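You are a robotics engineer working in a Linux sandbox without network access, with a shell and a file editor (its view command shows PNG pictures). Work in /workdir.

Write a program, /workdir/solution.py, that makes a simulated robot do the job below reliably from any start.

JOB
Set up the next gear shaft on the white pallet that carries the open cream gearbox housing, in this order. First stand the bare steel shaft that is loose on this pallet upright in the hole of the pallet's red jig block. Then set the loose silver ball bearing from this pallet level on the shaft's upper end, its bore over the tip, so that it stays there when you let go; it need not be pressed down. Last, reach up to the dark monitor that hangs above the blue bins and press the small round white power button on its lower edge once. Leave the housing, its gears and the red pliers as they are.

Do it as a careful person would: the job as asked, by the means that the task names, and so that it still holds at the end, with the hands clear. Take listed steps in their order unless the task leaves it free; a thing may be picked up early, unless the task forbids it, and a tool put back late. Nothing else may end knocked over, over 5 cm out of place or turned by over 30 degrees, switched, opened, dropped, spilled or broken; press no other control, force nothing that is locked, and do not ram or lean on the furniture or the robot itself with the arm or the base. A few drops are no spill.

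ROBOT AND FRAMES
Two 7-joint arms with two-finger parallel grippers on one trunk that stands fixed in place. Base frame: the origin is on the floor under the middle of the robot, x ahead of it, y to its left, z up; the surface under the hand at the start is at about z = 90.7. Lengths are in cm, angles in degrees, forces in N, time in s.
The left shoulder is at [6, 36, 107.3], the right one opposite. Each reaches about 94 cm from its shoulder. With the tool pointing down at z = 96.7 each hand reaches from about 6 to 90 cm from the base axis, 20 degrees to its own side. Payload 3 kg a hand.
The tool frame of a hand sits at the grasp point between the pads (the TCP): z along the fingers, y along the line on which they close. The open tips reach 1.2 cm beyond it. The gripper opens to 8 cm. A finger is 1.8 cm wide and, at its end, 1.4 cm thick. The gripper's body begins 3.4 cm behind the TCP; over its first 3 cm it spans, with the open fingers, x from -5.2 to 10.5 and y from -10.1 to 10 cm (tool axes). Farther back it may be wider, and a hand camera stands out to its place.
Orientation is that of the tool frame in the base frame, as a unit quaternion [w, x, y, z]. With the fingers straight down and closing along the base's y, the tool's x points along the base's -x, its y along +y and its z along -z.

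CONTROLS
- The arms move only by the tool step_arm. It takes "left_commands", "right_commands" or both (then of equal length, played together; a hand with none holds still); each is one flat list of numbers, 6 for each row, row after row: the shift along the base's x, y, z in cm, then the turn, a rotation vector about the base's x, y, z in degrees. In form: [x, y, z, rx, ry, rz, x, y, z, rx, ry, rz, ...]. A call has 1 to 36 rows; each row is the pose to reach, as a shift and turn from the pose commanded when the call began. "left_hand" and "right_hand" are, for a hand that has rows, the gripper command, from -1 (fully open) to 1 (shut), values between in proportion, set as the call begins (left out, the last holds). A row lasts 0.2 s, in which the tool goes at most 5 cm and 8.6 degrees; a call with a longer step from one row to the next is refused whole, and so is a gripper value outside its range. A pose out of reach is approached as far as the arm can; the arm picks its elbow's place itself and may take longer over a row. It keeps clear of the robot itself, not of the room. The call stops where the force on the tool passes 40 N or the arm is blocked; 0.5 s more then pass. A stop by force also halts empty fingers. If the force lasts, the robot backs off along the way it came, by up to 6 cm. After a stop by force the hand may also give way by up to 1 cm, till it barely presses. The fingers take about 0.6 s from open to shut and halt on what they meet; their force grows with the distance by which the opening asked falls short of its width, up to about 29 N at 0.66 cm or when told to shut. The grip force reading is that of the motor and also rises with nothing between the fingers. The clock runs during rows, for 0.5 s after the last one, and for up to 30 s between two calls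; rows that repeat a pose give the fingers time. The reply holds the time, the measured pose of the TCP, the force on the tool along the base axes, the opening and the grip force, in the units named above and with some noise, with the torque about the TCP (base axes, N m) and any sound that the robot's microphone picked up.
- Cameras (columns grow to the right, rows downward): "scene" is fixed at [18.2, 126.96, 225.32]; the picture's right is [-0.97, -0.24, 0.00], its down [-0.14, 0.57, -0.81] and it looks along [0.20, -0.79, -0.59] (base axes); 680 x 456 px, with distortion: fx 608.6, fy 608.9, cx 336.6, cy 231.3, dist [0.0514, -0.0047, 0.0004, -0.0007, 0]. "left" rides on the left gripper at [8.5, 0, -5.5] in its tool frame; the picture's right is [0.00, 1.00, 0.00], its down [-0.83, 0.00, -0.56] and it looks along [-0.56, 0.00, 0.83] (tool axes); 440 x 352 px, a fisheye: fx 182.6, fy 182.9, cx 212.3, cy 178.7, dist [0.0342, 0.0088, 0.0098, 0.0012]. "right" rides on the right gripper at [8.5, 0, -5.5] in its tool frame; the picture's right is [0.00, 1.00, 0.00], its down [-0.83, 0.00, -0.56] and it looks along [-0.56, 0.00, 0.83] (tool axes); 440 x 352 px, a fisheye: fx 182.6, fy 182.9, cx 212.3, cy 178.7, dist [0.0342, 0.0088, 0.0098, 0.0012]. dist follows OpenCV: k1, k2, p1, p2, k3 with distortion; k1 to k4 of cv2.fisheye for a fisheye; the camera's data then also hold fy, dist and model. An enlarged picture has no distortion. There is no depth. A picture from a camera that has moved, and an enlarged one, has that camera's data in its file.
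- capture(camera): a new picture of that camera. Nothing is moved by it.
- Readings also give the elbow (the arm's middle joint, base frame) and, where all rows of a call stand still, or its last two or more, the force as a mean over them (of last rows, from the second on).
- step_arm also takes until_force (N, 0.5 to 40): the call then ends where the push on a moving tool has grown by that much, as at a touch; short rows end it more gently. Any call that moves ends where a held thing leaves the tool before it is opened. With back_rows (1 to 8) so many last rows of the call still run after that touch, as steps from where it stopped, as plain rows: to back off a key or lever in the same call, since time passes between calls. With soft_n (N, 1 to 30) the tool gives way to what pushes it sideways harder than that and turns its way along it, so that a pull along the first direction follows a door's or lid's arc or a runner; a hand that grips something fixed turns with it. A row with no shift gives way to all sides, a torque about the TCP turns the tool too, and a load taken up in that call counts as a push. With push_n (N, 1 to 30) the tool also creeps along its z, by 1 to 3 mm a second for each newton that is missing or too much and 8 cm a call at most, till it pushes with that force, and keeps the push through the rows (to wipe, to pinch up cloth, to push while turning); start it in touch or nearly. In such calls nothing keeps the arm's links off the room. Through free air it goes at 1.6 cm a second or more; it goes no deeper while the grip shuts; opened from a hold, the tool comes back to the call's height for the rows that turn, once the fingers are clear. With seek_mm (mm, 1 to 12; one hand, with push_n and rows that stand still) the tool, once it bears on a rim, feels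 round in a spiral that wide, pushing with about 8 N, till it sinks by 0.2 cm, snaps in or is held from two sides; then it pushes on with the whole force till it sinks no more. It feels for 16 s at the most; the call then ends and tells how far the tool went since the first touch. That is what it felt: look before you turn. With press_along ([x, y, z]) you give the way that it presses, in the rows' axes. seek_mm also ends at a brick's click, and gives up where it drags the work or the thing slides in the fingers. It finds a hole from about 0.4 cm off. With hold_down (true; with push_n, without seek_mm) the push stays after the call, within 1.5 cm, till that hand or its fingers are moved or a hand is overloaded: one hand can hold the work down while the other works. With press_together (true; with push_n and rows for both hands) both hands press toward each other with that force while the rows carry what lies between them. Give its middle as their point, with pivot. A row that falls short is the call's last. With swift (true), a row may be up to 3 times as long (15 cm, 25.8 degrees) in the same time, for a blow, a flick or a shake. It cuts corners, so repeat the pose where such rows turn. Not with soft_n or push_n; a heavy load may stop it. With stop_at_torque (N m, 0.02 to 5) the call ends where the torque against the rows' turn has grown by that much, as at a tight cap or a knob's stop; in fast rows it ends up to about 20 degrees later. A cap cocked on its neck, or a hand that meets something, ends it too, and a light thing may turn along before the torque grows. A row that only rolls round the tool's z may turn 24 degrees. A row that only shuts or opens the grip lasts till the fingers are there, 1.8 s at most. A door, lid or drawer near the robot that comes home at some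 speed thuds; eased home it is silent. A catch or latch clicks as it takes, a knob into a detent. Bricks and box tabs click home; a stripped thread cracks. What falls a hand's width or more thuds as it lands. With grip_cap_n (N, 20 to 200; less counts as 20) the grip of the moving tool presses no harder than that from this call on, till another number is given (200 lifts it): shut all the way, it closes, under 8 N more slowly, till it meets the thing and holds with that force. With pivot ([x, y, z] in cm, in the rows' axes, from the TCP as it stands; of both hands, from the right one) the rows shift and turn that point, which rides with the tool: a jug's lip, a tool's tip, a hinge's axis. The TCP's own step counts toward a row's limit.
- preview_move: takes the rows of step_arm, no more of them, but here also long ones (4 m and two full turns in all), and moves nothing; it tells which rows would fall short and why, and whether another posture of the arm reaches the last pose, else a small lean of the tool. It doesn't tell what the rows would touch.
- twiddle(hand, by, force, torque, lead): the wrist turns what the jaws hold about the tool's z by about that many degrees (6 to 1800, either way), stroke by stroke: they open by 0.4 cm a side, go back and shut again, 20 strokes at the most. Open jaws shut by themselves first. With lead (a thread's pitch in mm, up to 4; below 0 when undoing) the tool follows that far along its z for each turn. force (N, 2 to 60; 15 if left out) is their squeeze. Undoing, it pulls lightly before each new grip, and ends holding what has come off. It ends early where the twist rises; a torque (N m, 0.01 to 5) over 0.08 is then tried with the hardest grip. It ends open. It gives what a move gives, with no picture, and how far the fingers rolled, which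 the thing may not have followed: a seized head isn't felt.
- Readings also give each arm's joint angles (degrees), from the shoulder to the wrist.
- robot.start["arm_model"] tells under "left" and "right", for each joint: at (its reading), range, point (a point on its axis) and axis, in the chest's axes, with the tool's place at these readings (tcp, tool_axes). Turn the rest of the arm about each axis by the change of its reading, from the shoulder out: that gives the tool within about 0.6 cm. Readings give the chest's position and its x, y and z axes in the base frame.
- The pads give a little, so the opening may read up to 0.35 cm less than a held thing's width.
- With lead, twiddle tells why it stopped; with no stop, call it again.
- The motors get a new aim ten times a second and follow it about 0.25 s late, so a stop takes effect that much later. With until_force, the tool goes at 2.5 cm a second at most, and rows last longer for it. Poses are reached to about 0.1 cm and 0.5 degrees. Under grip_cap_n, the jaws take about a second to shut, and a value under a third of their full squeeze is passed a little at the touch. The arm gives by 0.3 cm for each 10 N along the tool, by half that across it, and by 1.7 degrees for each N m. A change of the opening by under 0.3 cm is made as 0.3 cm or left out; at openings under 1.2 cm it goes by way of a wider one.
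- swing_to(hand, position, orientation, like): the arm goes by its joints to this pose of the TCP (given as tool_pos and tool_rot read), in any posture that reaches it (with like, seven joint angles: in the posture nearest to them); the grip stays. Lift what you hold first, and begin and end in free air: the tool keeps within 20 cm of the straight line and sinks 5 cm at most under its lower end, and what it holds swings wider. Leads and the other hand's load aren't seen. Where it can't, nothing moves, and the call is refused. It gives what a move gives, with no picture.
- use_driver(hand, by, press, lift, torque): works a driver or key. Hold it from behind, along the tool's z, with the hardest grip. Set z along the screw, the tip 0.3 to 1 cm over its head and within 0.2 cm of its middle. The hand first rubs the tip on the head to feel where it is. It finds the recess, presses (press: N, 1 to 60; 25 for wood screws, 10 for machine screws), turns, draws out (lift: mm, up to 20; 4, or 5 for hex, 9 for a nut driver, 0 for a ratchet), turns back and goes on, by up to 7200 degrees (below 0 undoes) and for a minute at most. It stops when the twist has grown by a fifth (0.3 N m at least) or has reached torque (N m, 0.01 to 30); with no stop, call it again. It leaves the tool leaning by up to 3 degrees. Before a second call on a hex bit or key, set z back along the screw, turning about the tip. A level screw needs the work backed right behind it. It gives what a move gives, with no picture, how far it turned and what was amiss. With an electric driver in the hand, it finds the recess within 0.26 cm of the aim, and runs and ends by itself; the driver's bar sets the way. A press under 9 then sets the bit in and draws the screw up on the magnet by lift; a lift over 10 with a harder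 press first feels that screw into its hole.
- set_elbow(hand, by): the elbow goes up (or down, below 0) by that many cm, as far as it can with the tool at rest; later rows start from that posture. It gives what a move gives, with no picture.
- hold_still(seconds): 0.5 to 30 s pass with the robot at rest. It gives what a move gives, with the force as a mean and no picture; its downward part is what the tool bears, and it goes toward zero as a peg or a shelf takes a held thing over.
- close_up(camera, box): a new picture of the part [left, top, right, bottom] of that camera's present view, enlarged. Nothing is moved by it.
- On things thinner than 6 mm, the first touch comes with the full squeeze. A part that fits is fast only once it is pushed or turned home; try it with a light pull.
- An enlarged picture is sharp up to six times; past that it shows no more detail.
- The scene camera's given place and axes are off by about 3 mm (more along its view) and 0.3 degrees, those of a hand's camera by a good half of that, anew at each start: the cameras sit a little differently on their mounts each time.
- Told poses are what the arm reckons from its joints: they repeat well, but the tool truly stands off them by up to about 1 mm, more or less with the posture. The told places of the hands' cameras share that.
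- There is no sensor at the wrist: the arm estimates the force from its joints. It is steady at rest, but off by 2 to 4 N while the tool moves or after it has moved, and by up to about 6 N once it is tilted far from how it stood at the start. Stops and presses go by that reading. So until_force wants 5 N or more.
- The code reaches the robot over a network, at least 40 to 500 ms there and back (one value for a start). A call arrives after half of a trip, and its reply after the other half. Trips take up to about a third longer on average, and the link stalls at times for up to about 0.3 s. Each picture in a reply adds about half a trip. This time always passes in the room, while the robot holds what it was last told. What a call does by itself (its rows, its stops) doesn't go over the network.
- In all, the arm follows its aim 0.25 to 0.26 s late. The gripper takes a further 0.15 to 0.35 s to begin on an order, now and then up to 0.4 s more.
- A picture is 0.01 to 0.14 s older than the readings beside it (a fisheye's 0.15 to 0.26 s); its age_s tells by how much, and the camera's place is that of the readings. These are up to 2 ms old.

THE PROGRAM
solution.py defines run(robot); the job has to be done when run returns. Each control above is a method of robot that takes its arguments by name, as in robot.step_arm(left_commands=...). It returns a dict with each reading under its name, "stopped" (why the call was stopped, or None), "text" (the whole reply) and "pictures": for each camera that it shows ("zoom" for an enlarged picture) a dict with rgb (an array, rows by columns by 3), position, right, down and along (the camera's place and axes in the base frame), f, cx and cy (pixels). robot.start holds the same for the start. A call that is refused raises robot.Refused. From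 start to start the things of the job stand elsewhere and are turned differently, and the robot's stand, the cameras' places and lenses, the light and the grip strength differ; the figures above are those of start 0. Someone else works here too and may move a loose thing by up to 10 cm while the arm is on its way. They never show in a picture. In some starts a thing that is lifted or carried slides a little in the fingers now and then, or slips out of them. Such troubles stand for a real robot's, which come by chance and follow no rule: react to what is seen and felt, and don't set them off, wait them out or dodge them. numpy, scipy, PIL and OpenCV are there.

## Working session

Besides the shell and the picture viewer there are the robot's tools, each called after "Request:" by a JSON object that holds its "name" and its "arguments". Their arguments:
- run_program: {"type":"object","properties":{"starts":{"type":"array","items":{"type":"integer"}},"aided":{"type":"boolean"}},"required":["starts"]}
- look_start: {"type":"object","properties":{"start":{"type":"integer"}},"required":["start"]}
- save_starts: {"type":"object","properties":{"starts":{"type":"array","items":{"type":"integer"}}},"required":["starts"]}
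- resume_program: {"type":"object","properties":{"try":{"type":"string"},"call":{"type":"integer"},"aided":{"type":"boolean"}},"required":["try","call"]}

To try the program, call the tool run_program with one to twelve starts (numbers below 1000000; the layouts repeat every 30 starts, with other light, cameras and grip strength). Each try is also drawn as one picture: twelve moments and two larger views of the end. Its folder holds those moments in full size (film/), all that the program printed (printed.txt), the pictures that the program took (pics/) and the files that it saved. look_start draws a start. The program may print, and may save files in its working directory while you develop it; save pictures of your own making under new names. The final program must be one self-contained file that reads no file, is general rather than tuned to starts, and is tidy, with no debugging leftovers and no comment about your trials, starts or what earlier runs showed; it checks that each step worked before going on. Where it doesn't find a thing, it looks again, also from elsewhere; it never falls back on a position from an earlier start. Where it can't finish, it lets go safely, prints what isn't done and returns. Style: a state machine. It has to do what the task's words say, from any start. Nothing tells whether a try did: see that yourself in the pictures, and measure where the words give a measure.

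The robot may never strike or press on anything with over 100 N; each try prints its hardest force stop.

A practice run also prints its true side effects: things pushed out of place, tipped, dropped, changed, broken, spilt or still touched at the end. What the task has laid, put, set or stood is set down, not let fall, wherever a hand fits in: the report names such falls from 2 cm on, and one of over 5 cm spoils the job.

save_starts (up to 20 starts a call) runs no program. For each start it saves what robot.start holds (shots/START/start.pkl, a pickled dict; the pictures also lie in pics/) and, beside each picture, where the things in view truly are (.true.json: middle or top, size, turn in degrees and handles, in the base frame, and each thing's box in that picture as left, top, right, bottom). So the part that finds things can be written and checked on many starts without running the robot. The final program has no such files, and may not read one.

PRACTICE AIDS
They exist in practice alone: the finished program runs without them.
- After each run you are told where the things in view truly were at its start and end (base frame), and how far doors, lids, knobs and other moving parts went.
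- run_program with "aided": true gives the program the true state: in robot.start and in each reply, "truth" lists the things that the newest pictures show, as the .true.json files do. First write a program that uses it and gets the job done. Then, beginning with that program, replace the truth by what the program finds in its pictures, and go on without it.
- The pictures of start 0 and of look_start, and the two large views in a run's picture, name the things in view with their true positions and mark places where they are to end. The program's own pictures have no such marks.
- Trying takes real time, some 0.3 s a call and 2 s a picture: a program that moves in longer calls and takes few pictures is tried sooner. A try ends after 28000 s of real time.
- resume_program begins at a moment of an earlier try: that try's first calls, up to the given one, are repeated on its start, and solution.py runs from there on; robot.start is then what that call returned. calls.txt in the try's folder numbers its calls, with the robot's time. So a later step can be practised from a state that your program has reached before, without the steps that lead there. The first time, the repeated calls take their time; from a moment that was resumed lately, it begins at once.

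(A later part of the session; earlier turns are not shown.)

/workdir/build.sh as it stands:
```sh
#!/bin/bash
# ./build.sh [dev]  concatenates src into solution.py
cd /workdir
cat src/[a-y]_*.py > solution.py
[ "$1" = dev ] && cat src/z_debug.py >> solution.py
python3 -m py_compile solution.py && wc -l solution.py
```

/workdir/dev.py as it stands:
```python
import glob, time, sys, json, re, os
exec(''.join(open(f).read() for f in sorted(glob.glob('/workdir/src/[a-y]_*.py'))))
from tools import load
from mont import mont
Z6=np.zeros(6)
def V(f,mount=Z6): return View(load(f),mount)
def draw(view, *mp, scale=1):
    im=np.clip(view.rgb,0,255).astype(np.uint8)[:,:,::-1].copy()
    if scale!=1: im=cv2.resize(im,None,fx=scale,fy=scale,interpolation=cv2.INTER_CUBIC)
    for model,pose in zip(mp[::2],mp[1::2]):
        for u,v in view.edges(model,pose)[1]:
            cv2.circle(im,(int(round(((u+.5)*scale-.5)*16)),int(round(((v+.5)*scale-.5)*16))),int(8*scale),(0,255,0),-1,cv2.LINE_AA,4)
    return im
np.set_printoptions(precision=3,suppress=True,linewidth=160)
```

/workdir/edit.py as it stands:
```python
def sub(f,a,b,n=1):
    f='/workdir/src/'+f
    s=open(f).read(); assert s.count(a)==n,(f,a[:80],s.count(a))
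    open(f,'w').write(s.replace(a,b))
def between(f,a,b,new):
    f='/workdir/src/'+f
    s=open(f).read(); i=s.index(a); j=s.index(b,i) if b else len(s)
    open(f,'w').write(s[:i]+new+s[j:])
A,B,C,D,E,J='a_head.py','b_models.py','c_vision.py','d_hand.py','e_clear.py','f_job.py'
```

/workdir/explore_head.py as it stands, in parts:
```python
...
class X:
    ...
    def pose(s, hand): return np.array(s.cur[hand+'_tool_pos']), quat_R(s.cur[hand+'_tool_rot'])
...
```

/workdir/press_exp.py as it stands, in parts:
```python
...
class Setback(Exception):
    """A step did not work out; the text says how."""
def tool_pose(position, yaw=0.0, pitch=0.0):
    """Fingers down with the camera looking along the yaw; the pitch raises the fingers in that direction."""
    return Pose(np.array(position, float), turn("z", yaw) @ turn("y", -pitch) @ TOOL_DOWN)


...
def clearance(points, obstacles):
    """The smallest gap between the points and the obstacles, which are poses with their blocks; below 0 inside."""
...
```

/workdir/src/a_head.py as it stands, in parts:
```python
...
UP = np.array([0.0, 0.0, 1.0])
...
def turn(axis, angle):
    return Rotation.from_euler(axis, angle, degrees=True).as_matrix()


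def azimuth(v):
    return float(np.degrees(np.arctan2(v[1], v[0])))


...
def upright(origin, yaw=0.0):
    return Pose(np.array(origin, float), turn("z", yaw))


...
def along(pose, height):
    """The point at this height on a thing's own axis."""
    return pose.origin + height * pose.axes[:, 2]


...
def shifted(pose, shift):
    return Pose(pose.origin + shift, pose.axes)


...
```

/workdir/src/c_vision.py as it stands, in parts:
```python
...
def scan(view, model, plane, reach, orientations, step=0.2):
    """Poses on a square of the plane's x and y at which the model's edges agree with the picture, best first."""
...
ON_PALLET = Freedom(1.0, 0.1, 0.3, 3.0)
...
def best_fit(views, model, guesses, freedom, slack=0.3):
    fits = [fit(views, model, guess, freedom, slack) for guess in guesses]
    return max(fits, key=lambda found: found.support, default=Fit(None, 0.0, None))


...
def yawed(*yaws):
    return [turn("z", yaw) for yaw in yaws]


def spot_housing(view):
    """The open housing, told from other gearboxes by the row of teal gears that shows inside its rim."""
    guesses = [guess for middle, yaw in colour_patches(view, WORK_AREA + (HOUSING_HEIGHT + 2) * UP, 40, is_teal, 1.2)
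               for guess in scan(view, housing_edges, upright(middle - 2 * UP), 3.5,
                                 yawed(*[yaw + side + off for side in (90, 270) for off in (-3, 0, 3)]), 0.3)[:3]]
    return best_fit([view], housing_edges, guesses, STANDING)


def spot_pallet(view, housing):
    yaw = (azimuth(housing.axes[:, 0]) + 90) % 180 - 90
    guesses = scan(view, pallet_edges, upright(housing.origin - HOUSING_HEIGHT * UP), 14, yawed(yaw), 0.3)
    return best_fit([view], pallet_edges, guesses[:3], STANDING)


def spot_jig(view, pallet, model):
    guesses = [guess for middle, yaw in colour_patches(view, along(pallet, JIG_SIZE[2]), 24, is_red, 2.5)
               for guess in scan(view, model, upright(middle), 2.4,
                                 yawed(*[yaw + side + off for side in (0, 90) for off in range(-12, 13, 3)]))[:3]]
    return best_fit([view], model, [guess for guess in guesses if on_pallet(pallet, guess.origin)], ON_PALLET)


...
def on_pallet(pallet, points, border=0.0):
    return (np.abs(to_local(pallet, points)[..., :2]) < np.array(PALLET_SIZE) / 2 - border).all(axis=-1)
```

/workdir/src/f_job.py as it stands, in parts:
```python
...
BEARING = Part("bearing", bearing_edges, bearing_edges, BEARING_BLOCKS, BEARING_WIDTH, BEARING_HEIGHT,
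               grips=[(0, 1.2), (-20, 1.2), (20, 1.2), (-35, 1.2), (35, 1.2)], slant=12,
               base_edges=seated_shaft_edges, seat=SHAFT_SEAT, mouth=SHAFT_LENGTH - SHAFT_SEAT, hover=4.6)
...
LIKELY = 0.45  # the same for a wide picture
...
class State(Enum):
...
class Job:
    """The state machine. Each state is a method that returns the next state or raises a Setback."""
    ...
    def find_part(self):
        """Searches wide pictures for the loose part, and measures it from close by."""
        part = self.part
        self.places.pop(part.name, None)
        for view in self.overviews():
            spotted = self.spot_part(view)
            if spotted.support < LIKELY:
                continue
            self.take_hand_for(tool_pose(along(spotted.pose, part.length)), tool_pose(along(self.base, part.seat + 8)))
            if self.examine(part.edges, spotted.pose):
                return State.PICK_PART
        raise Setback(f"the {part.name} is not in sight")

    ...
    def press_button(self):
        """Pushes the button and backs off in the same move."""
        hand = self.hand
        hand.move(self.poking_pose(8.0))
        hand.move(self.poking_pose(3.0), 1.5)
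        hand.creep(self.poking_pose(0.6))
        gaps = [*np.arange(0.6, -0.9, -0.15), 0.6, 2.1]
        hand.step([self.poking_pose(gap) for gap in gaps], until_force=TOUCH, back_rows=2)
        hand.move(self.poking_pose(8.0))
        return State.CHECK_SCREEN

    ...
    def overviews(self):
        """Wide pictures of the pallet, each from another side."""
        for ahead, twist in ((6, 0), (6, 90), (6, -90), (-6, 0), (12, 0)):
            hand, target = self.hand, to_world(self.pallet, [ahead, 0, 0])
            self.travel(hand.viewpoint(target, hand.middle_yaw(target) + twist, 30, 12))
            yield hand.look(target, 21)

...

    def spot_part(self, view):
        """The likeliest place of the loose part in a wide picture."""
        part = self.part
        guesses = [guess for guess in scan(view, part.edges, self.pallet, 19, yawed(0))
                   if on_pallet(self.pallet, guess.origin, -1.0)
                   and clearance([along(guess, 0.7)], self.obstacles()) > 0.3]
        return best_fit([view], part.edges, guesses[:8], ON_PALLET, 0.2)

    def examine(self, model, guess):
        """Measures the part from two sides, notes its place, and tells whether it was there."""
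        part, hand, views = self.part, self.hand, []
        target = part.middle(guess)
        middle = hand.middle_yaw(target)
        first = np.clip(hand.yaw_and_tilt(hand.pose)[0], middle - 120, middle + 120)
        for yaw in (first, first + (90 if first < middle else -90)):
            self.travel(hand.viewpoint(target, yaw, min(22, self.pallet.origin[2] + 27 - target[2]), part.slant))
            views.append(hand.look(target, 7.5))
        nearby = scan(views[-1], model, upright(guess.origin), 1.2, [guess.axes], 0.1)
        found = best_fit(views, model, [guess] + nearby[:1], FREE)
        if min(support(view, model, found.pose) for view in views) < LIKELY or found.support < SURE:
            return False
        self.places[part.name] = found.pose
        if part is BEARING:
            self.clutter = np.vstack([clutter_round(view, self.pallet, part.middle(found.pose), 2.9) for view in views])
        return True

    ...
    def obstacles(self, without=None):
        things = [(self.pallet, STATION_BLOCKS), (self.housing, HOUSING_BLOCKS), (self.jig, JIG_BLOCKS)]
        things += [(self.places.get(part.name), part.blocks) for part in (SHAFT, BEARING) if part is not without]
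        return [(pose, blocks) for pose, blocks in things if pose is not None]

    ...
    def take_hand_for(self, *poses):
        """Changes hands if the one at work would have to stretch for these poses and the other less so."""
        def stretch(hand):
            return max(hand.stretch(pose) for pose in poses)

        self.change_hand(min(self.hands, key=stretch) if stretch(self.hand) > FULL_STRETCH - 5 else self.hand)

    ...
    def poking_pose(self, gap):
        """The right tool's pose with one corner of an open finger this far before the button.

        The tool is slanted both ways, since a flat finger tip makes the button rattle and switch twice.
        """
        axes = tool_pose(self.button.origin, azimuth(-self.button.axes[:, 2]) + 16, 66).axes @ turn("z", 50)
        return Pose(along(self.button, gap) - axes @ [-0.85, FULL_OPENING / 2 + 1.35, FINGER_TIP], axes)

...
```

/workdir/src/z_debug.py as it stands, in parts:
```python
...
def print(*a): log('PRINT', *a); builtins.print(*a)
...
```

```bash
cd /workdir && cat > /tmp/e.py <<'EOF'
exec(open('/workdir/edit.py').read())
sub(J,"+ 16, 66).axes @ turn(\"z\", 50)","+ 30, 68).axes @ turn(\"z\", 65)")
sub(J,"np.arange(0.6, -0.9, -0.15)","np.arange(0.6, -0.9, -0.1)")
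between(J,"        for view in self.overviews():\n            spotted = self.spot_part(view)","        raise Setback(f\"the {part.name} is not in sight\")",'''        dismissed = []
        for view in self.overviews():
            for spotted in self.spot_part(view, dismissed):
                self.take_hand_for(tool_pose(along(spotted, part.length)), tool_pose(along(self.base, part.seat + 8)))
                if self.examine(part.edges, spotted):
                    return State.PICK_PART
                dismissed.append(spotted)
''')
between(J,"    def spot_part(self, view):","    def examine(",'''    def spot_part(self, view, dismissed):
        """Likely poses of the loose part in a wide picture: on its end first, then fallen on its side or on the jig."""
        part = self.part
        on_end, on_side = yawed(0), [axes @ turn("y", 90) for axes in yawed(*range(0, 360, 6))]

        def is_possible(pose):
            middle = part.middle(pose)
            return (on_pallet(self.pallet, middle, -1.0) and clearance([middle], self.obstacles()) > 0.3
                    and all(np.linalg.norm(pose.origin - other.origin) > 0.7 for other in dismissed))

        def best_on(top, reach, orientations, step):
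            guesses = [guess for guess in scan(view, part.edges, top, reach, orientations, step) if is_possible(guess)]
            return best_fit([view], part.edges, guesses[:10], ON_PALLET, step)

        found = [best_on(self.pallet, 19, on_end, 0.2)]
        if found[0].support >= 0.68:
            yield found.pop().pose
        found += [best_on(self.jig, 5, on_end, 0.2), best_on(shifted(self.pallet, part.width / 2 * UP), 24, on_side, 0.3),
                  best_on(shifted(self.jig, part.width / 2 * UP), 10, on_side, 0.3)]
        yield from [one.pose for one in sorted(found, key=lambda one: -one.support)[:2] if one.support >= LIKELY]

''')
sub(J,"grips=[(0, 1.2), (-20, 1.2), (20, 1.2), (-35, 1.2), (35, 1.2)]","grips=[(0, 1.2), (-20, 1.2), (20, 1.2), (-35, 1.2), (35, 1.2), (-65, 0.7)]")
EOF
python3 /tmp/e.py && ./build.sh dev && grep -n "fit0[5-9] \|fit1[0-9] " runs/012_start8/log.txt | cut -c1-140; ls runs/012_start8/pics | grep png | tr '\n' ' '
```

```text
1200 solution.py
28:      fit05 shaft_edges 1 (array([64.81, -3.91, 91.99]), 'lean 0.1') support 0.69  
33:      fit06 shaft_edges 2 (array([64.79, -3.87, 92.07]), 'lean 0.1') support 0.80 [0.8, 0.79] 
40:      fit07 seated_shaft_edges 1 (array([64.79, -3.89, 92.11]), 'lean 0.1') support 0.87  
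43:      fit08 seated_shaft_edges 1 (array([64.78, -3.91, 92.11]), 'lean 0.1') support 0.88  
50:      fit09 seated_shaft_edges 1 (array([56.78, -1.41, 98.76]), 'lean 0.3') support 0.82  
52:      fit10 jig_edges 1 (array([56.78, -1.37, 95.72]), 'lean 0.1') support 0.93  
58:      fit11 seated_shaft_edges 1 (array([56.8 , -1.38, 92.92]), 'lean 0.3') support 0.75  
67:      fit12 seated_shaft_edges 2 (array([56.78, -1.34, 92.9 ]), 'lean 0.2') support 0.75 [0.74, 0.76] 
71:      fit13 bearing_edges 1 (array([60.48,  8.79, 91.96]), 'lean 0.0') support 0.56  
76:      fit14 bearing_edges 2 (array([60.46,  8.87, 92.01]), 'lean 0.9') support 0.80 [0.75, 0.85] 
84:      fit15 bearing_edges 1 (array([60.46,  8.87, 92.05]), 'lean 0.5') support 0.83  
87:      fit16 bearing_edges 1 (array([60.49,  8.86, 92.11]), 'lean 0.1') support 0.77  
94:      fit17 bearing_edges 1 (array([ 56.77,  -1.37, 107.42]), 'lean 1.7') support 0.79  
96:      fit18 seated_shaft_edges 1 (array([56.77, -1.32, 92.87]), 'lean 0.1') support 0.80  
103:      fit19 bearing_edges 1 (array([ 56.8 ,  -1.25, 102.75]), 'lean 0.8') support 0.82  
000_left.png 000_right.png 000_scene.png 005_zoom.png 007_zoom.png 010_zoom.png 012_zoom.png 015_zoom.png 017_zoom.png 020_zoom.png 022_zoom.png 026_zoom.png 029_zoom.png 033_zoom.png 037_zoom.png 042_zoom.png 045_zoom.png 047_zoom.png 050_zoom.png 052_zoom.png 058_zoom.png 061_zoom.png 065_zoom.png 068_zoom.png 074_zoom.png 076_zoom.png 083_zoom.png 085_zoom.png 088_zoom.png 090_zoom.png 095_zoom.png 098_zoom.png 100_zoom.png 103_zoom.png 106_zoom.png 
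```

```bash
cd /workdir && cat > /tmp/e.py <<'EOF'
exec(open('/workdir/edit.py').read())
between(J,"    def spot_part(self, view, dismissed):","    def examine(",'''    def spot_part(self, view, dismissed):
        """Likely poses of the loose part in a wide picture: on the pallet or on the jig, on its end or on its side."""
        part = self.part
        on_side = [axes @ turn("y", 90) for axes in yawed(*range(0, 360, 6))]
        for top, reach in ((self.pallet, 21), (self.jig, 7)):
            for rise, orientations, step in ((0, yawed(0), 0.2), (part.width / 2, on_side, 0.3)):
                guesses = (guess for guess in scan(view, part.edges, shifted(top, rise * UP), reach, orientations, step)
                           if on_pallet(self.pallet, part.middle(guess), -1.0)
                           and clearance([part.middle(guess)], self.obstacles()) > 0.3
                           and all(np.linalg.norm(guess.origin - place) > 0.7 for place in dismissed))
                found = best_fit([view], part.edges, itertools.islice(guesses, 10), ON_PALLET, step)
                if found.support >= LIKELY:
                    yield found.pose

''')
sub(J,"dismissed.append(spotted)","dismissed.append(spotted.origin)")
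EOF
python3 /tmp/e.py && ./build.sh dev && cat > t7.py <<'EOF'
exec(open('/workdir/dev.py').read())
R='runs/012_start8/pics/'
job=Job.__new__(Job); job.places={}
v=V(R+'005_zoom.png'); h=spot_housing(v).pose; p=spot_pallet(v,h).pose; job.pallet=upright([*p.origin[:2],92]); job.housing=upright([*h.origin[:2],99.8],azimuth(h.axes[:,0])); job.jig=spot_jig(v,job.pallet,jig_edges).pose
bf=best_fit
def best_fit(*a):
    r=bf(*a); print('  ',r.pose and r.pose.origin,r.pose and r.pose.axes[:,2],'%.2f'%r.support,'%.1fs'%(time.time()-t)); return r
for n,f in ((0,'017'),(1,'061')):
    job.steps_done=n; t=time.time(); list(job.spot_part(V(R+f+'_zoom.png'),[]))
EOF
python3 t7.py
```

```text
1193 solution.py
   [64.937 -4.08  91.978] [0.    0.003 1.   ] 0.69 0.6s
   [32.99  11.806 93.568] [-0.164 -0.986  0.   ] 0.48 12.6s
   [62.777 -3.96  95.607] [ 0. -0.  1.] 0.36 12.8s
   [56.622 -0.242 97.188] [-0.994 -0.108  0.003] 0.29 15.4s
   [60.549  9.013 92.091] [-0.    -0.001  1.   ] 0.77 0.5s
   [61.917 11.582 94.343] [-0.686 -0.728 -0.001] 0.35 8.6s
   [62.447  6.851 95.701] [-0.003 -0.002  1.   ] 0.13 8.8s
   [63.549  8.532 97.97 ] [ 0.919 -0.394 -0.   ] 0.21 11.2s
```

Request:
{"name": "run_program", "arguments": {"starts": [30,31,32,33,34,37,39,45,46,47,48,51], "aided": true}}

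```text
start 30: the program ran to its end; ended at 164 s after 82 calls; force stops 0; side effects: none; picture: runs/021_start30/film.png
truly, at the start (base frame, cm): steel shaft middle [52.9, -10.8, 97.4], turned -112.0 degrees; near jig's hole top [49.5, -0.2, 92.8], turned 89.0 degrees; ball bearing middle [52.5, 12.6, 92.7], turned -175.0 degrees; mouth of the shaft's upper journal top [52.9, -10.8, 101.9], turned -112.0 degrees; oil bottle cap middle [78.2, -22.2, 130.2], turned -180.0 degrees; oil bottle middle [78.2, -22.2, 126.3], turned -180.0 degrees; parts bin middle [89.4, -36.0, 129.4], turned -180.0 degrees; nut middle [84.8, -12.5, 124.7], turned 142.0 degrees; nut middle [84.8, -10.3, 124.7], turned 119.0 degrees; nut middle [87.0, -12.7, 124.7], turned 50.0 degrees; parts bin middle [86.9, -11.5, 129.4], turned 180.0 degrees; nut middle [84.5, -8.2, 124.7], turned 96.0 degrees; parts bin middle [89.4, -39.0, 108.9], turned -180.0 degrees; nut middle [87.1, -10.3, 124.7], turned 27.0 degrees; nut middle [89.9, -12.7, 124.7], turned -42.0 degrees; thumb screw middle [56.5, 64.3, 100.8], turned 180.0 degrees
truly, at the end (base frame, cm): steel shaft middle [49.5, -0.2, 98.2], turned -112.0 degrees; near jig's hole top [49.5, -0.2, 92.8], turned 90.0 degrees; ball bearing middle [49.5, -0.2, 103.4], turned -175.0 degrees; mouth of the shaft's upper journal top [49.5, -0.2, 102.7], turned -112.0 degrees; monitor power button middle [72.0, 2.3, 146.6], slid to -0.0 (shut 0.0, open 0.2); gearbox cover middle [36.4, -66.8, 102.9], turned -180.0 degrees; thumb screw middle [56.5, 64.3, 100.8], turned 180.0 degrees; pliers handle middle [41.9, 17.0, 92.6], turned to 30.0 degrees (shut 0.0, open 38.0); track roller middle [58.6, -38.7, 88.0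], turned to 0.0 degrees (shut 0.0, open 360.0); track roller middle [58.6, -34.2, 88.0], turned to 0.0 degrees (shut 0.0, open 360.0); track roller middle [58.6, -43.3, 88.0], turned to 0.0 degrees (shut 0.0, open 360.0); track roller middle [58.6, 29.5, 88.0], turned to 0.0 degrees (shut 0.0, open 360.0); track roller middle [58.6, -29.6, 88.0], turned to 0.0 degrees (shut 0.0, open 360.0); track roller middle [58.6, -47.8, 88.0], turned to 0.0 degrees (shut 0.0, open 360.0); circlip pliers middle [40.7, 12.8, 92.6], turned -34.0 degrees; oil bottle middle [78.2, -22.2, 126.3], turned -180.0 degrees
truly, parts that move: track roller turns from 0 (shut) to 360 (open) degrees: 0 at the start, 0 to 0 on the way, 0 at the end; track roller turns from 0 (shut) to 360 (open) degrees: 0 at the start, 0 to 0 on the way, 0 at the end; track roller turns from 0 (shut) to 360 (open) degrees: 0 at the start, 0 to 0 on the way, 0 at the end; track roller turns from 0 (shut) to 360 (open) degrees: 0 at the start, 0 to 0 on the way, 0 at the end; track roller turns from 0 (shut) to 360 (open) degrees: 0 at the start, 0 to 0 on the way, 0 at the end; track roller turns from 0 (shut) to 360 (open) degrees: 0 at the start, 0 to 0 on the way, 0 at the end; track roller turns from 0 (shut) to 360 (open) degrees: 0 at the start, 0 to 0 on the way, 0 at the end; track roller turns from 0 (shut) to 360 (open) degrees: 0 at the start, 0 to 0 on the way, 0 at the end

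start 31: the program ran to its end; ended at 171 s after 82 calls; force stops 0; side effects: none; picture: runs/021_start31/film.png
truly, at the start (base frame, cm): steel shaft middle [62.0, -17.0, 97.4], turned -148.0 degrees; near jig's hole top [60.8, -2.1, 92.8], turned 5.0 degrees; ball bearing middle [62.0, 7.9, 92.7], turned -176.0 degrees; mouth of the shaft's upper journal top [62.0, -17.0, 101.9], turned -148.0 degrees; oil bottle cap middle [83.2, -32.2, 130.2], turned -180.0 degrees; oil bottle middle [83.2, -32.2, 126.3], turned -180.0 degrees; thumb screw middle [61.5, 54.3, 100.8], turned 180.0 degrees; parts bin middle [91.9, -21.5, 129.4], turned 180.0 degrees; parts bin middle [94.4, -46.0, 129.4], turned -180.0 degrees; nut middle [92.0, -18.0, 124.7], turned 4.0 degrees; gearbox cover middle [61.5, 64.1, 102.9], turned 180.0 degrees; cross screwdriver middle [72.0, 38.0, 93.5], turned -172.0 degrees; input shaft middle [39.9, -14.3, 99.8], turned to -0.0 degrees (shut 0.0, open 360.0); small gear assembly middle [39.5, -14.3, 99.8], turned -180.0 degrees; press ram middle [97.5, 46.5, 121.4], slid to -0.0 (shut 0.0, open 6.1); finished output shaft middle [61.4, 65.5, 99.8], turned to 0.0 degrees (shut 0.0, open 360.0)
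truly, at the end (base frame, cm): steel shaft middle [60.9, -2.2, 98.2], turned -149.0 degrees; near jig's hole top [60.8, -2.1, 92.8], turned 5.0 degrees; ball bearing middle [60.9, -2.2, 103.4], turned -177.0 degrees; mouth of the shaft's upper journal top [60.9, -2.2, 102.7], turned -149.0 degrees; monitor power button middle [77.0, -7.7, 146.6], slid to -0.0 (shut 0.0, open 0.2); thumb screw middle [61.5, 54.3, 100.8], turned 180.0 degrees; input shaft middle [39.9, -14.3, 99.8], turned to -0.0 degrees (shut 0.0, open 360.0); small gear assembly middle [39.5, -14.3, 99.8], turned 180.0 degrees; track roller middle [31.0, -39.6, 88.0], turned to 0.0 degrees (shut 0.0, open 360.0); track roller middle [31.0, -35.1, 88.0], turned to 0.0 degrees (shut 0.0, open 360.0); track roller middle [31.0, -44.2, 88.0], turned to 0.0 degrees (shut 0.0, open 360.0); track roller middle [31.0, -30.5, 88.0], turned to 0.0 degrees (shut 0.0, open 360.0); gearbox cover middle [61.5, 64.1, 102.9], turned 180.0 degrees; track roller middle [31.0, -48.7, 88.0], turned to 0.0 degrees (shut 0.0, open 360.0); large gear assembly middle [39.5, -7.7, 99.8], turned 180.0 degrees; output shaft middle [39.4, -7.7, 99.8], turned to 0.0 degrees (shut 0.0, open 360.0)
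truly, parts that move: input shaft turns from 0 (shut) to 360 (open) degrees: -0 at the start, -0 to -0 on the way, -0 at the end; press ram slides from 0 (shut) to 61 (open) mm: -0 at the start, -0 to -0 on the way, -0 at the end; finished output shaft turns from 0 (shut) to 360 (open) degrees: 0 at the start, 0 to 0 on the way, 0 at the end; track roller turns from 0 (shut) to 360 (open) degrees: 0 at the start, 0 to 0 on the way, 0 at the end; track roller turns from 0 (shut) to 360 (open) degrees: 0 at the start, 0 to 0 on the way, 0 at the end; track roller turns from 0 (shut) to 360 (open) degrees: 0 at the start, 0 to 0 on the way, 0 at the end; track roller turns from 0 (shut) to 360 (open) degrees: 0 at the start, 0 to 0 on the way, 0 at the end; track roller turns from 0 (shut) to 360 (open) degrees: 0 at the start, 0 to 0 on the way, 0 at the end

start 32: the program ran to its end; ended at 166 s after 85 calls; force stops 0; side effects: none; picture: runs/021_start32/film.png
truly, at the start (base frame, cm): steel shaft middle [49.6, -9.2, 97.4], turned 145.0 degrees; near jig's hole top [57.8, -3.8, 92.8], turned 179.0 degrees; ball bearing middle [58.9, 7.5, 92.7], turned -28.0 degrees; mouth of the shaft's upper journal top [49.7, -9.2, 101.9], turned 145.0 degrees; oil bottle cap middle [83.2, -27.2, 130.2], turned -180.0 degrees; oil bottle middle [83.2, -27.2, 126.3], turned -180.0 degrees; circlip middle [92.9, -39.2, 124.4], turned 170.0 degrees; thumb screw middle [61.5, 59.3, 100.8], turned 180.0 degrees; parts bin middle [94.4, -41.0, 129.4], turned -180.0 degrees; nut middle [89.8, -15.3, 124.7], turned 119.0 degrees; circlip middle [96.3, -39.2, 124.4], turned 30.0 degrees; nut middle [89.5, -13.2, 124.7], turned 96.0 degrees; parts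 bin middle [91.9, -16.5, 129.4], turned 180.0 degrees; cross screwdriver middle [72.0, 43.0, 93.5], turned -172.0 degrees; nut middle [92.0, -13.0, 124.7], turned 4.0 degrees; circlip middle [99.8, -38.6, 124.4], turned -110.0 degrees
truly, at the end (base frame, cm): steel shaft middle [57.7, -3.8, 98.2], turned 145.0 degrees; near jig's hole top [57.8, -3.8, 92.8], turned 179.0 degrees; ball bearing middle [57.7, -3.8, 103.4], turned -27.0 degrees; mouth of the shaft's upper journal top [57.7, -3.8, 102.7], turned 145.0 degrees; monitor power button middle [77.0, -2.7, 146.6], slid to -0.0 (shut 0.0, open 0.2); thumb screw middle [61.5, 59.3, 100.8], turned 180.0 degrees; track roller middle [31.0, -39.2, 88.0], turned to 0.0 degrees (shut 0.0, open 360.0); track roller middle [31.0, -34.6, 88.0], turned to 0.0 degrees (shut 0.0, open 360.0); input shaft middle [39.7, -9.3, 99.8], turned to 0.3 degrees (shut 0.0, open 360.0); small gear assembly middle [39.3, -9.3, 99.8], turned 180.0 degrees; track roller middle [31.0, -43.7, 88.0], turned to 0.0 degrees (shut 0.0, open 360.0); track roller middle [31.0, -30.1, 88.0], turned to 0.0 degrees (shut 0.0, open 360.0); track roller middle [31.0, -48.3, 88.0], turned to 0.0 degrees (shut 0.0, open 360.0); track roller middle [31.0, -25.5, 88.0], turned to 0.0 degrees (shut 0.0, open 360.0); track roller middle [31.0, 24.5, 88.0], turned to 0.0 degrees (shut 0.0, open 360.0); gearbox cover middle [41.4, -71.8, 102.9], turned -180.0 degrees
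truly, parts that move: track roller turns from 0 (shut) to 360 (open) degrees: 0 at the start, 0 to 0 on the way, 0 at the end; track roller turns from 0 (shut) to 360 (open) degrees: 0 at the start, 0 to 0 on the way, 0 at the end; input shaft turns from 0 (shut) to 360 (open) degrees: 0.1 at the start, 0.1 to 0.3 on the way, 0.3 at the end; track roller turns from 0 (shut) to 360 (open) degrees: 0 at the start, 0 to 0 on the way, 0 at the end; track roller turns from 0 (shut) to 360 (open) degrees: 0 at the start, 0 to 0 on the way, 0 at the end; track roller turns from 0 (shut) to 360 (open) degrees: 0 at the start, 0 to 0 on the way, 0 at the end; track roller turns from 0 (shut) to 360 (open) degrees: 0 at the start, 0 to 0 on the way, 0 at the end; track roller turns from 0 (shut) to 360 (open) degrees: 0 at the start, 0 to 0 on the way, 0 at the end

start 33: the program ran to its end; ended at 177 s after 82 calls; force stops 0; side effects: none; picture: runs/021_start33/film.png
truly, at the start (base frame, cm): steel shaft middle [50.8, -13.1, 97.4], turned -154.0 degrees; near jig's hole top [61.3, -6.1, 92.8], turned -73.0 degrees; ball bearing middle [59.6, 9.6, 92.7], turned 139.0 degrees; mouth of the shaft's upper journal top [50.8, -13.1, 101.9], turned -154.0 degrees; thumb screw middle [61.5, 59.3, 100.8], turned 180.0 degrees; green acknowledge button middle [88.5, 26.4, 111.1], slid to -0.0 (shut 0.0, open 0.3); parts bin middle [94.4, -41.0, 129.4], turned -180.0 degrees; 4 mm hex driver bit middle [84.4, 19.7, 108.2], turned -180.0 degrees; 5 mm hex driver bit middle [84.4, 18.1, 108.2], turned -180.0 degrees; parts bin middle [91.9, -16.5, 129.4], turned 180.0 degrees; washer middle [86.7, -8.0, 124.4], turned -120.0 degrees; cross screwdriver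 middle [72.0, 43.0, 93.5], turned -172.0 degrees; track roller middle [63.6, -34.6, 88.0], turned to 0.0 degrees (shut 0.0, open 360.0); track roller middle [63.6, -39.2, 88.0], turned to 0.0 degrees (shut 0.0, open 360.0); track roller middle [63.6, -30.1, 88.0], turned to 0.0 degrees (shut 0.0, open 360.0); gearbox cover middle [61.5, 69.1, 102.9], turned 180.0 degrees
truly, at the end (base frame, cm): steel shaft middle [61.3, -6.0, 98.2], turned -154.0 degrees; near jig's hole top [61.3, -6.1, 92.8], turned -73.0 degrees; ball bearing middle [61.3, -6.0, 103.4], turned 139.0 degrees; mouth of the shaft's upper journal top [61.3, -6.0, 102.7], turned -154.0 degrees; monitor power button middle [77.0, -2.7, 146.6], slid to -0.0 (shut 0.0, open 0.2); thumb screw middle [61.5, 59.3, 100.8], turned 180.0 degrees; track roller middle [31.0, -39.2, 88.0], turned to 0.0 degrees (shut 0.0, open 360.0); track roller middle [31.0, -34.6, 88.0], turned to 0.0 degrees (shut 0.0, open 360.0); input shaft middle [39.9, -9.3, 99.8], turned to -0.0 degrees (shut 0.0, open 360.0); small gear assembly middle [39.5, -9.3, 99.8], turned -180.0 degrees; track roller middle [31.0, -43.7, 88.0], turned to 0.0 degrees (shut 0.0, open 360.0); track roller middle [31.0, -30.1, 88.0], turned to 0.0 degrees (shut 0.0, open 360.0); track roller middle [31.0, -48.3, 88.0], turned to 0.0 degrees (shut 0.0, open 360.0); track roller middle [31.0, -25.5, 88.0], turned to 0.0 degrees (shut 0.0, open 360.0); track roller middle [31.0, 24.5, 88.0], turned to 0.0 degrees (shut 0.0, open 360.0); gearbox cover middle [41.4, -71.8, 102.9], turned -180.0 degrees
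truly, parts that move: green acknowledge button slides from 0 (shut) to 3 (open) mm: -0 at the start, -0 to -0 on the way, -0 at the end; track roller turns from 0 (shut) to 360 (open) degrees: 0 at the start, 0 to 0 on the way, 0 at the end; track roller turns from 0 (shut) to 360 (open) degrees: 0 at the start, 0 to 0 on the way, 0 at the end; track roller turns from 0 (shut) to 360 (open) degrees: 0 at the start, 0 to 0 on the way, 0 at the end; track roller turns from 0 (shut) to 360 (open) degrees: 0 at the start, 0 to 0 on the way, 0 at the end; track roller turns from 0 (shut) to 360 (open) degrees: 0 at the start, 0 to 0 on the way, 0 at the end; input shaft turns from 0 (shut) to 360 (open) degrees: -0 at the start, -0 to -0 on the way, -0 at the end; track roller turns from 0 (shut) to 360 (open) degrees: 0 at the start, 0 to 0 on the way, 0 at the end

start 34: the program ran to its end; ended at 228 s after 108 calls; force stops 0; side effects: none; picture: runs/021_start34/film.png
truly, at the start (base frame, cm): steel shaft middle [62.7, -14.4, 97.4], turned 149.0 degrees; near jig's hole top [57.2, -1.1, 92.8], turned 180.0 degrees; ball bearing middle [63.7, 10.0, 92.7], turned -164.0 degrees; mouth of the shaft's upper journal top [62.7, -14.4, 101.9], turned 149.0 degrees; nut middle [89.7, -20.0, 124.7], turned 165.0 degrees; thumb screw middle [61.5, 59.3, 100.8], turned 180.0 degrees; green acknowledge button middle [88.5, 26.4, 111.1], slid to -0.0 (shut 0.0, open 0.3); parts bin middle [94.4, -41.0, 129.4], turned -180.0 degrees; parts bin middle [91.9, -16.5, 129.4], turned 180.0 degrees; cross screwdriver middle [72.0, 43.0, 93.5], turned -172.0 degrees; washer middle [89.3, -7.8, 124.4], turned 150.0 degrees; track roller middle [63.6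, -34.6, 88.0], turned to 0.0 degrees (shut 0.0, open 360.0); track roller middle [63.6, -39.2, 88.0], turned to 0.0 degrees (shut 0.0, open 360.0); track roller middle [63.6, -30.1, 88.0], turned to 0.0 degrees (shut 0.0, open 360.0); gearbox cover middle [61.5, 69.1, 102.9], turned 180.0 degrees; track roller middle [63.6, -43.7, 88.0], turned to 0.0 degrees (shut 0.0, open 360.0)
truly, at the end (base frame, cm): steel shaft middle [57.2, -1.1, 98.2], turned 149.0 degrees; near jig's hole top [57.2, -1.1, 92.8], turned -180.0 degrees; ball bearing middle [57.2, -1.1, 103.4], turned -164.0 degrees; mouth of the shaft's upper journal top [57.2, -1.1, 102.7], turned 149.0 degrees; monitor power button middle [77.0, -2.7, 146.6], slid to -0.0 (shut 0.0, open 0.2); thumb screw middle [61.5, 59.3, 100.8], turned 180.0 degrees; track roller middle [31.0, -39.2, 88.0], turned to 0.0 degrees (shut 0.0, open 360.0); track roller middle [31.0, -34.6, 88.0], turned to 0.0 degrees (shut 0.0, open 360.0); input shaft middle [39.9, -9.3, 99.8], turned to 0.0 degrees (shut 0.0, open 360.0); track roller middle [31.0, -43.7, 88.0], turned to 0.0 degrees (shut 0.0, open 360.0); small gear assembly middle [39.5, -9.3, 99.8], turned 180.0 degrees; track roller middle [31.0, -30.1, 88.0], turned to 0.0 degrees (shut 0.0, open 360.0); track roller middle [31.0, -48.3, 88.0], turned to 0.0 degrees (shut 0.0, open 360.0); track roller middle [31.0, -25.5, 88.0], turned to 0.0 degrees (shut 0.0, open 360.0); track roller middle [31.0, 24.5, 88.0], turned to 0.0 degrees (shut 0.0, open 360.0); gearbox cover middle [41.4, -71.8, 102.9], turned -180.0 degrees
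truly, parts that move: green acknowledge button slides from 0 (shut) to 3 (open) mm: -0 at the start, -0 to -0 on the way, -0 at the end; track roller turns from 0 (shut) to 360 (open) degrees: 0 at the start, 0 to 0 on the way, 0 at the end; track roller turns from 0 (shut) to 360 (open) degrees: 0 at the start, 0 to 0 on the way, 0 at the end; track roller turns from 0 (shut) to 360 (open) degrees: 0 at the start, 0 to 0 on the way, 0 at the end; track roller turns from 0 (shut) to 360 (open) degrees: 0 at the start, 0 to 0 on the way, 0 at the end; track roller turns from 0 (shut) to 360 (open) degrees: 0 at the start, 0 to 0 on the way, 0 at the end; track roller turns from 0 (shut) to 360 (open) degrees: 0 at the start, 0 to 0 on the way, 0 at the end; input shaft turns from 0 (shut) to 360 (open) degrees: -0 at the start, -0 to -0 on the way, 0 at the end
Setback: the bearing is no longer where it was seen.

start 37: the program ran to its end; ended at 274 s after 134 calls; force stops 0; side effects: none; picture: runs/021_start37/film.png
truly, at the start (base frame, cm): steel shaft middle [54.6, -0.8, 97.4], turned -155.0 degrees; near jig's hole top [64.5, -0.1, 92.8], turned 166.0 degrees; ball bearing middle [63.3, 14.0, 92.7], turned -143.0 degrees; mouth of the shaft's upper journal top [54.6, -0.8, 101.9], turned -155.0 degrees; monitor power button middle [82.0, 2.3, 146.6], slid to -0.0 (shut 0.0, open 0.2); oil bottle cap middle [88.2, -22.2, 130.2], turned -180.0 degrees; oil bottle middle [88.2, -22.2, 126.3], turned -180.0 degrees; circlip middle [97.9, -34.2, 124.4], turned 170.0 degrees; circlip middle [97.8, -38.2, 124.4], turned 100.0 degrees; thumb screw middle [66.5, 64.3, 100.8], turned 180.0 degrees; pliers handle middle [51.9, 17.0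, 92.6], turned to 30.0 degrees (shut 0.0, open 38.0); gearbox cover middle [46.4, -66.8, 102.9], turned -180.0 degrees; parts bin middle [99.4, -36.0, 129.4], turned -180.0 degrees; track roller middle [68.6, -34.2, 88.0], turned to 0.0 degrees (shut 0.0, open 360.0); track roller middle [68.6, -38.7, 88.0], turned to 0.0 degrees (shut 0.0, open 360.0); circlip middle [101.4, -38.1, 124.4], turned -40.0 degrees
truly, at the end (base frame, cm): steel shaft middle [64.5, -0.1, 98.2], turned -152.0 degrees; near jig's hole top [64.5, -0.1, 92.8], turned 166.0 degrees; ball bearing middle [64.5, -0.1, 103.4], turned -143.0 degrees; mouth of the shaft's upper journal top [64.5, -0.1, 102.7], turned -152.0 degrees; monitor power button middle [82.0, 2.3, 146.6], slid to -0.0 (shut 0.0, open 0.2); track roller middle [36.0, -38.7, 88.0], turned to 0.0 degrees (shut 0.0, open 360.0); gearbox cover middle [46.4, -66.8, 102.9], turned -180.0 degrees; track roller middle [36.0, -34.2, 88.0], turned to 0.0 degrees (shut 0.0, open 360.0); track roller middle [36.0, -43.3, 88.0], turned to 0.0 degrees (shut 0.0, open 360.0); track roller middle [36.0, -29.6, 88.0], turned to 0.0 degrees (shut 0.0, open 360.0); track roller middle [36.0, 29.5, 88.0], turned to 0.0 degrees (shut 0.0, open 360.0); track roller middle [36.0, -47.8, 88.0], turned to 0.0 degrees (shut 0.0, open 360.0); pliers handle middle [51.9, 17.0, 92.6], turned to 30.0 degrees (shut 0.0, open 38.0); track roller middle [36.0, -25.1, 88.0], turned to 0.0 degrees (shut 0.0, open 360.0); track roller middle [36.0, 25.0, 88.0], turned to 0.0 degrees (shut 0.0, open 360.0); track roller middle [36.0, -52.4, 88.0], turned to -0.0 degrees (shut 0.0, open 360.0)
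truly, parts that move: monitor power button slides from 0 (shut) to 2 (open) mm: -0 at the start, -0 to -0 on the way, -0 at the end; pliers handle turns from 0 (shut) to 38 (open) degrees: 30 at the start, 30 to 30 on the way, 30 at the end; track roller turns from 0 (shut) to 360 (open) degrees: 0 at the start, 0 to 0 on the way, 0 at the end; track roller turns from 0 (shut) to 360 (open) degrees: 0 at the start, 0 to 0 on the way, 0 at the end; track roller turns from 0 (shut) to 360 (open) degrees: 0 at the start, 0 to 0 on the way, 0 at the end; track roller turns from 0 (shut) to 360 (open) degrees: 0 at the start, 0 to 0 on the way, 0 at the end; track roller turns from 0 (shut) to 360 (open) degrees: 0 at the start, 0 to 0 on the way, 0 at the end; track roller turns from 0 (shut) to 360 (open) degrees: 0 at the start, 0 to 0 on the way, 0 at the end
Setback: the right hand fell short: stopped in row 6 (right hand): the held thing left the tool; the commanded pose is now the measured one.
Setback: the shaft is not on its seat.
Setback: the right hand fell short: stopped in row 5 (right hand): the held thing left the tool; the commanded pose is now the measured one.
Setback: the shaft is not on its seat.

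start 39: the program ran to its end; ended at 184 s after 93 calls; force stops 0; side effects: none; picture: runs/021_start39/film.png
truly, at the start (base frame, cm): steel shaft middle [55.0, -13.6, 97.4], turned -5.0 degrees; near jig's hole top [60.2, -3.1, 92.8], turned 176.0 degrees; ball bearing middle [58.4, 7.6, 92.7], turned -100.0 degrees; mouth of the shaft's upper journal top [55.0, -13.6, 101.9], turned -5.0 degrees; thumb screw middle [61.5, 59.3, 100.8], turned 180.0 degrees; parts bin middle [94.4, -41.0, 129.4], turned -180.0 degrees; 5 mm hex driver bit middle [84.4, 18.1, 108.2], turned -180.0 degrees; parts bin middle [91.9, -16.5, 129.4], turned 180.0 degrees; cross screwdriver middle [72.0, 43.0, 93.5], turned -172.0 degrees; track roller middle [63.6, -34.6, 88.0], turned to 0.0 degrees (shut 0.0, open 360.0); track roller middle [63.6, -39.2, 88.0], turned to 0.0 degrees (shut 0.0, open 360.0); track roller middle [63.6, -30.1, 88.0], turned to 0.0 degrees (shut 0.0, open 360.0); gearbox cover middle [61.5, 69.1, 102.9], turned 180.0 degrees; track roller middle [63.6, -43.7, 88.0], turned to 0.0 degrees (shut 0.0, open 360.0); press ram middle [97.5, 51.5, 121.4], slid to -0.0 (shut 0.0, open 6.1); track roller middle [63.6, -25.5, 88.0], turned to 0.0 degrees (shut 0.0, open 360.0)
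truly, at the end (base frame, cm): steel shaft middle [60.2, -3.0, 98.2], turned -4.0 degrees; near jig's hole top [60.2, -3.0, 92.8], turned 176.0 degrees; ball bearing middle [60.2, -3.0, 103.4], turned -93.0 degrees; mouth of the shaft's upper journal top [60.2, -3.0, 102.7], turned -4.0 degrees; monitor power button middle [77.0, -2.7, 146.6], slid to -0.0 (shut 0.0, open 0.2); thumb screw middle [61.5, 59.3, 100.8], turned 180.0 degrees; track roller middle [31.0, -39.2, 88.0], turned to 0.0 degrees (shut 0.0, open 360.0); track roller middle [31.0, -34.6, 88.0], turned to 0.0 degrees (shut 0.0, open 360.0); input shaft middle [39.9, -9.2, 99.8], turned to 0.0 degrees (shut 0.0, open 360.0); track roller middle [31.0, -43.7, 88.0], turned to 0.0 degrees (shut 0.0, open 360.0); small gear assembly middle [39.5, -9.2, 99.8], turned -180.0 degrees; track roller middle [31.0, -30.1, 88.0], turned to 0.0 degrees (shut 0.0, open 360.0); track roller middle [31.0, -48.3, 88.0], turned to 0.0 degrees (shut 0.0, open 360.0); track roller middle [31.0, -25.5, 88.0], turned to 0.0 degrees (shut 0.0, open 360.0); track roller middle [31.0, 24.5, 88.0], turned to 0.0 degrees (shut 0.0, open 360.0); gearbox cover middle [41.4, -71.8, 102.9], turned -180.0 degrees
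truly, parts that move: track roller turns from 0 (shut) to 360 (open) degrees: 0 at the start, 0 to 0 on the way, 0 at the end; track roller turns from 0 (shut) to 360 (open) degrees: 0 at the start, 0 to 0 on the way, 0 at the end; track roller turns from 0 (shut) to 360 (open) degrees: 0 at the start, 0 to 0 on the way, 0 at the end; track roller turns from 0 (shut) to 360 (open) degrees: 0 at the start, 0 to 0 on the way, 0 at the end; press ram slides from 0 (shut) to 61 (open) mm: -0 at the start, -0 to -0 on the way, -0 at the end; track roller turns from 0 (shut) to 360 (open) degrees: 0 at the start, 0 to 0 on the way, 0 at the end; track roller turns from 0 (shut) to 360 (open) degrees: 0 at the start, 0 to 0 on the way, 0 at the end; track roller turns from 0 (shut) to 360 (open) degrees: 0 at the start, 0 to 0 on the way, 0 at the end
Setback: the fingers met something on their way to the bearing.

start 45: the program ran to its end; ended at 268 s after 129 calls; force stops 0; side effects: none; picture: runs/021_start45/film.png
truly, at the start (base frame, cm): steel shaft middle [52.1, -13.7, 97.4], turned -127.0 degrees; near jig's hole top [57.2, -6.1, 92.8], turned 180.0 degrees; ball bearing middle [60.6, 9.5, 92.7], turned -159.0 degrees; mouth of the shaft's upper journal top [52.1, -13.7, 101.9], turned -127.0 degrees; oil bottle cap middle [83.2, -32.2, 130.2], turned -180.0 degrees; oil bottle middle [83.2, -32.2, 126.3], turned -180.0 degrees; thumb screw middle [61.5, 54.3, 100.8], turned 180.0 degrees; parts bin middle [91.9, -21.5, 129.4], turned 180.0 degrees; parts bin middle [94.4, -46.0, 129.4], turned -180.0 degrees; gearbox cover middle [61.5, 64.1, 102.9], turned 180.0 degrees; cross screwdriver middle [72.0, 38.0, 93.5], turned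 -172.0 degrees; input shaft middle [39.9, -14.3, 99.8], turned to -0.0 degrees (shut 0.0, open 360.0); small gear assembly middle [39.5, -14.3, 99.8], turned -180.0 degrees; press ram middle [97.5, 46.5, 121.4], slid to -0.0 (shut 0.0, open 6.1); finished output shaft middle [61.4, 65.5, 99.8], turned to 0.0 degrees (shut 0.0, open 360.0); track roller middle [63.6, -35.1, 88.0], turned to 0.0 degrees (shut 0.0, open 360.0)
truly, at the end (base frame, cm): steel shaft middle [58.8, -1.5, 98.2], turned -131.0 degrees; near jig's hole top [58.7, -1.5, 92.8], turned 170.0 degrees; ball bearing middle [58.0, 6.3, 92.7], turned -160.0 degrees; mouth of the shaft's upper journal top [58.8, -1.5, 102.7], turned -131.0 degrees; thumb screw middle [61.5, 54.3, 100.8], turned 180.0 degrees; input shaft middle [39.9, -14.3, 99.8], turned to 0.0 degrees (shut 0.0, open 360.0); small gear assembly middle [39.5, -14.3, 99.8], turned -180.0 degrees; track roller middle [31.0, -39.6, 88.0], turned to 0.0 degrees (shut 0.0, open 360.0); track roller middle [31.0, -35.1, 88.0], turned to 0.0 degrees (shut 0.0, open 360.0); track roller middle [31.0, -44.2, 88.0], turned to 0.0 degrees (shut 0.0, open 360.0); track roller middle [31.0, -30.5, 88.0], turned to 0.0 degrees (shut 0.0, open 360.0); gearbox cover middle [61.5, 64.1, 102.9], turned 180.0 degrees; track roller middle [31.0, -48.7, 88.0], turned to 0.0 degrees (shut 0.0, open 360.0); large gear assembly middle [39.5, -7.7, 99.8], turned -180.0 degrees; output shaft middle [39.4, -7.7, 99.8], turned to 0.0 degrees (shut 0.0, open 360.0); track roller middle [31.0, -26.0, 88.0], turned to 0.0 degrees (shut 0.0, open 360.0)
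truly, parts that move: input shaft turns from 0 (shut) to 360 (open) degrees: -0 at the start, -0 to -0 on the way, 0 at the end; press ram slides from 0 (shut) to 61 (open) mm: -0 at the start, -0 to -0 on the way, -0 at the end; finished output shaft turns from 0 (shut) to 360 (open) degrees: 0 at the start, 0 to 0 on the way, 0 at the end; track roller turns from 0 (shut) to 360 (open) degrees: 0 at the start, 0 to 0 on the way, 0 at the end; track roller turns from 0 (shut) to 360 (open) degrees: 0 at the start, 0 to 0 on the way, 0 at the end; track roller turns from 0 (shut) to 360 (open) degrees: 0 at the start, 0 to 0 on the way, 0 at the end; track roller turns from 0 (shut) to 360 (open) degrees: 0 at the start, 0 to 0 on the way, 0 at the end; track roller turns from 0 (shut) to 360 (open) degrees: 0 at the start, 0 to 0 on the way, 0 at the end
Setback: the right hand fell short: stopped in row 4 (right hand): the held thing left the tool; the commanded pose is now the measured one.
Setback: the fingers met something on their way to the bearing.
Setback: the bearing is no longer where it was seen.
Setback: the bearing is no longer where it was seen.
Setback: the bearing is no longer where it was seen.
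Setback: the bearing is no longer where it was seen.
Setback: the bearing is no longer where it was seen.
Setback: the bearing is no longer where it was seen.
Setback: the bearing is no longer where it was seen.
Not done: set the bearing on the shaft
Not done: press the monitor's power button

start 46: the program ran to its end; ended at 201 s after 83 calls; force stops 0; side effects: none; picture: runs/021_start46/film.png
truly, at the start (base frame, cm): steel shaft middle [56.1, -10.6, 97.4], turned -136.0 degrees; near jig's hole top [60.1, -1.8, 92.8], turned 98.0 degrees; ball bearing middle [63.3, 9.8, 92.7], turned -177.0 degrees; mouth of the shaft's upper journal top [56.1, -10.6, 101.9], turned -136.0 degrees; monitor power button middle [77.0, -2.7, 146.6], slid to -0.0 (shut 0.0, open 0.2); oil bottle cap middle [83.2, -27.2, 130.2], turned -180.0 degrees; oil bottle middle [83.2, -27.2, 126.3], turned -180.0 degrees; circlip middle [92.8, -43.2, 124.4], turned 100.0 degrees; thumb screw middle [61.5, 59.3, 100.8], turned 180.0 degrees; nut middle [89.8, -17.5, 124.7], turned 142.0 degrees; parts bin middle [94.4, -41.0, 129.4], turned -180.0 degrees; nut middle [89.8, -15.3, 124.7], turned 119.0 degrees; nut middle [92.0, -17.7, 124.7], turned 50.0 degrees; nut middle [89.5, -13.2, 124.7], turned 96.0 degrees; circlip middle [96.4, -43.1, 124.4], turned -40.0 degrees; parts bin middle [91.9, -16.5, 129.4], turned 180.0 degrees
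truly, at the end (base frame, cm): steel shaft middle [60.1, -1.8, 98.2], turned -136.0 degrees; near jig's hole top [60.1, -1.8, 92.8], turned 98.0 degrees; ball bearing middle [60.1, -1.8, 103.4], turned -176.0 degrees; mouth of the shaft's upper journal top [60.1, -1.8, 102.7], turned -136.0 degrees; monitor power button middle [77.0, -2.7, 146.6], slid to -0.0 (shut 0.0, open 0.2); thumb screw middle [61.5, 59.3, 100.8], turned 180.0 degrees; track roller middle [31.0, -39.2, 88.0], turned to 0.0 degrees (shut 0.0, open 360.0); track roller middle [31.0, -34.6, 88.0], turned to 0.0 degrees (shut 0.0, open 360.0); input shaft middle [39.9, -9.3, 99.8], turned to 0.0 degrees (shut 0.0, open 360.0); small gear assembly middle [39.5, -9.3, 99.8], turned -180.0 degrees; track roller middle [31.0, -43.7, 88.0], turned to 0.0 degrees (shut 0.0, open 360.0); track roller middle [31.0, -30.1, 88.0], turned to 0.0 degrees (shut 0.0, open 360.0); track roller middle [31.0, -48.3, 88.0], turned to 0.0 degrees (shut 0.0, open 360.0); track roller middle [31.0, -25.5, 88.0], turned to 0.0 degrees (shut 0.0, open 360.0); track roller middle [31.0, 24.5, 88.0], turned to 0.0 degrees (shut 0.0, open 360.0); gearbox cover middle [41.4, -71.8, 102.9], turned -180.0 degrees
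truly, parts that move: monitor power button slides from 0 (shut) to 2 (open) mm: -0 at the start, -0 to -0 on the way, -0 at the end; track roller turns from 0 (shut) to 360 (open) degrees: 0 at the start, 0 to 0 on the way, 0 at the end; track roller turns from 0 (shut) to 360 (open) degrees: 0 at the start, 0 to 0 on the way, 0 at the end; input shaft turns from 0 (shut) to 360 (open) degrees: -0 at the start, -0 to -0 on the way, 0 at the end; track roller turns from 0 (shut) to 360 (open) degrees: 0 at the start, 0 to 0 on the way, 0 at the end; track roller turns from 0 (shut) to 360 (open) degrees: 0 at the start, 0 to 0 on the way, 0 at the end; track roller turns from 0 (shut) to 360 (open) degrees: 0 at the start, 0 to 0 on the way, 0 at the end; track roller turns from 0 (shut) to 360 (open) degrees: 0 at the start, 0 to 0 on the way, 0 at the end

start 47: the program ran to its end; ended at 244 s after 113 calls; force stops 0; side effects: none; picture: runs/021_start47/film.png
truly, at the start (base frame, cm): steel shaft middle [63.5, -8.2, 97.4], turned -90.0 degrees; near jig's hole top [65.6, 0.9, 92.8], turned 158.0 degrees; ball bearing middle [65.3, 13.0, 92.7], turned 143.0 degrees; mouth of the shaft's upper journal top [63.5, -8.2, 101.9], turned -90.0 degrees; oil bottle middle [88.2, -27.2, 126.3], turned -180.0 degrees; thumb screw middle [66.5, 59.3, 100.8], turned 180.0 degrees; green acknowledge button middle [93.4, 26.4, 111.1], slid to -0.0 (shut 0.0, open 0.3); 4 mm hex driver bit middle [89.4, 19.7, 108.2], turned -180.0 degrees; input shaft middle [44.9, -9.3, 99.8], turned to -0.0 degrees (shut 0.0, open 360.0); small gear assembly middle [44.5, -9.3, 99.8], turned -180.0 degrees; 5 mm hex driver bit middle [89.4, 18.1, 108.2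], turned -180.0 degrees; parts bin middle [99.4, -41.0, 129.4], turned -180.0 degrees; cross screwdriver middle [77.0, 43.0, 93.5], turned -172.0 degrees; track roller middle [68.6, -34.6, 88.0], turned to 0.0 degrees (shut 0.0, open 360.0); track roller middle [68.6, -39.2, 88.0], turned to 0.0 degrees (shut 0.0, open 360.0); track roller middle [68.6, -30.1, 88.0], turned to 0.0 degrees (shut 0.0, open 360.0)
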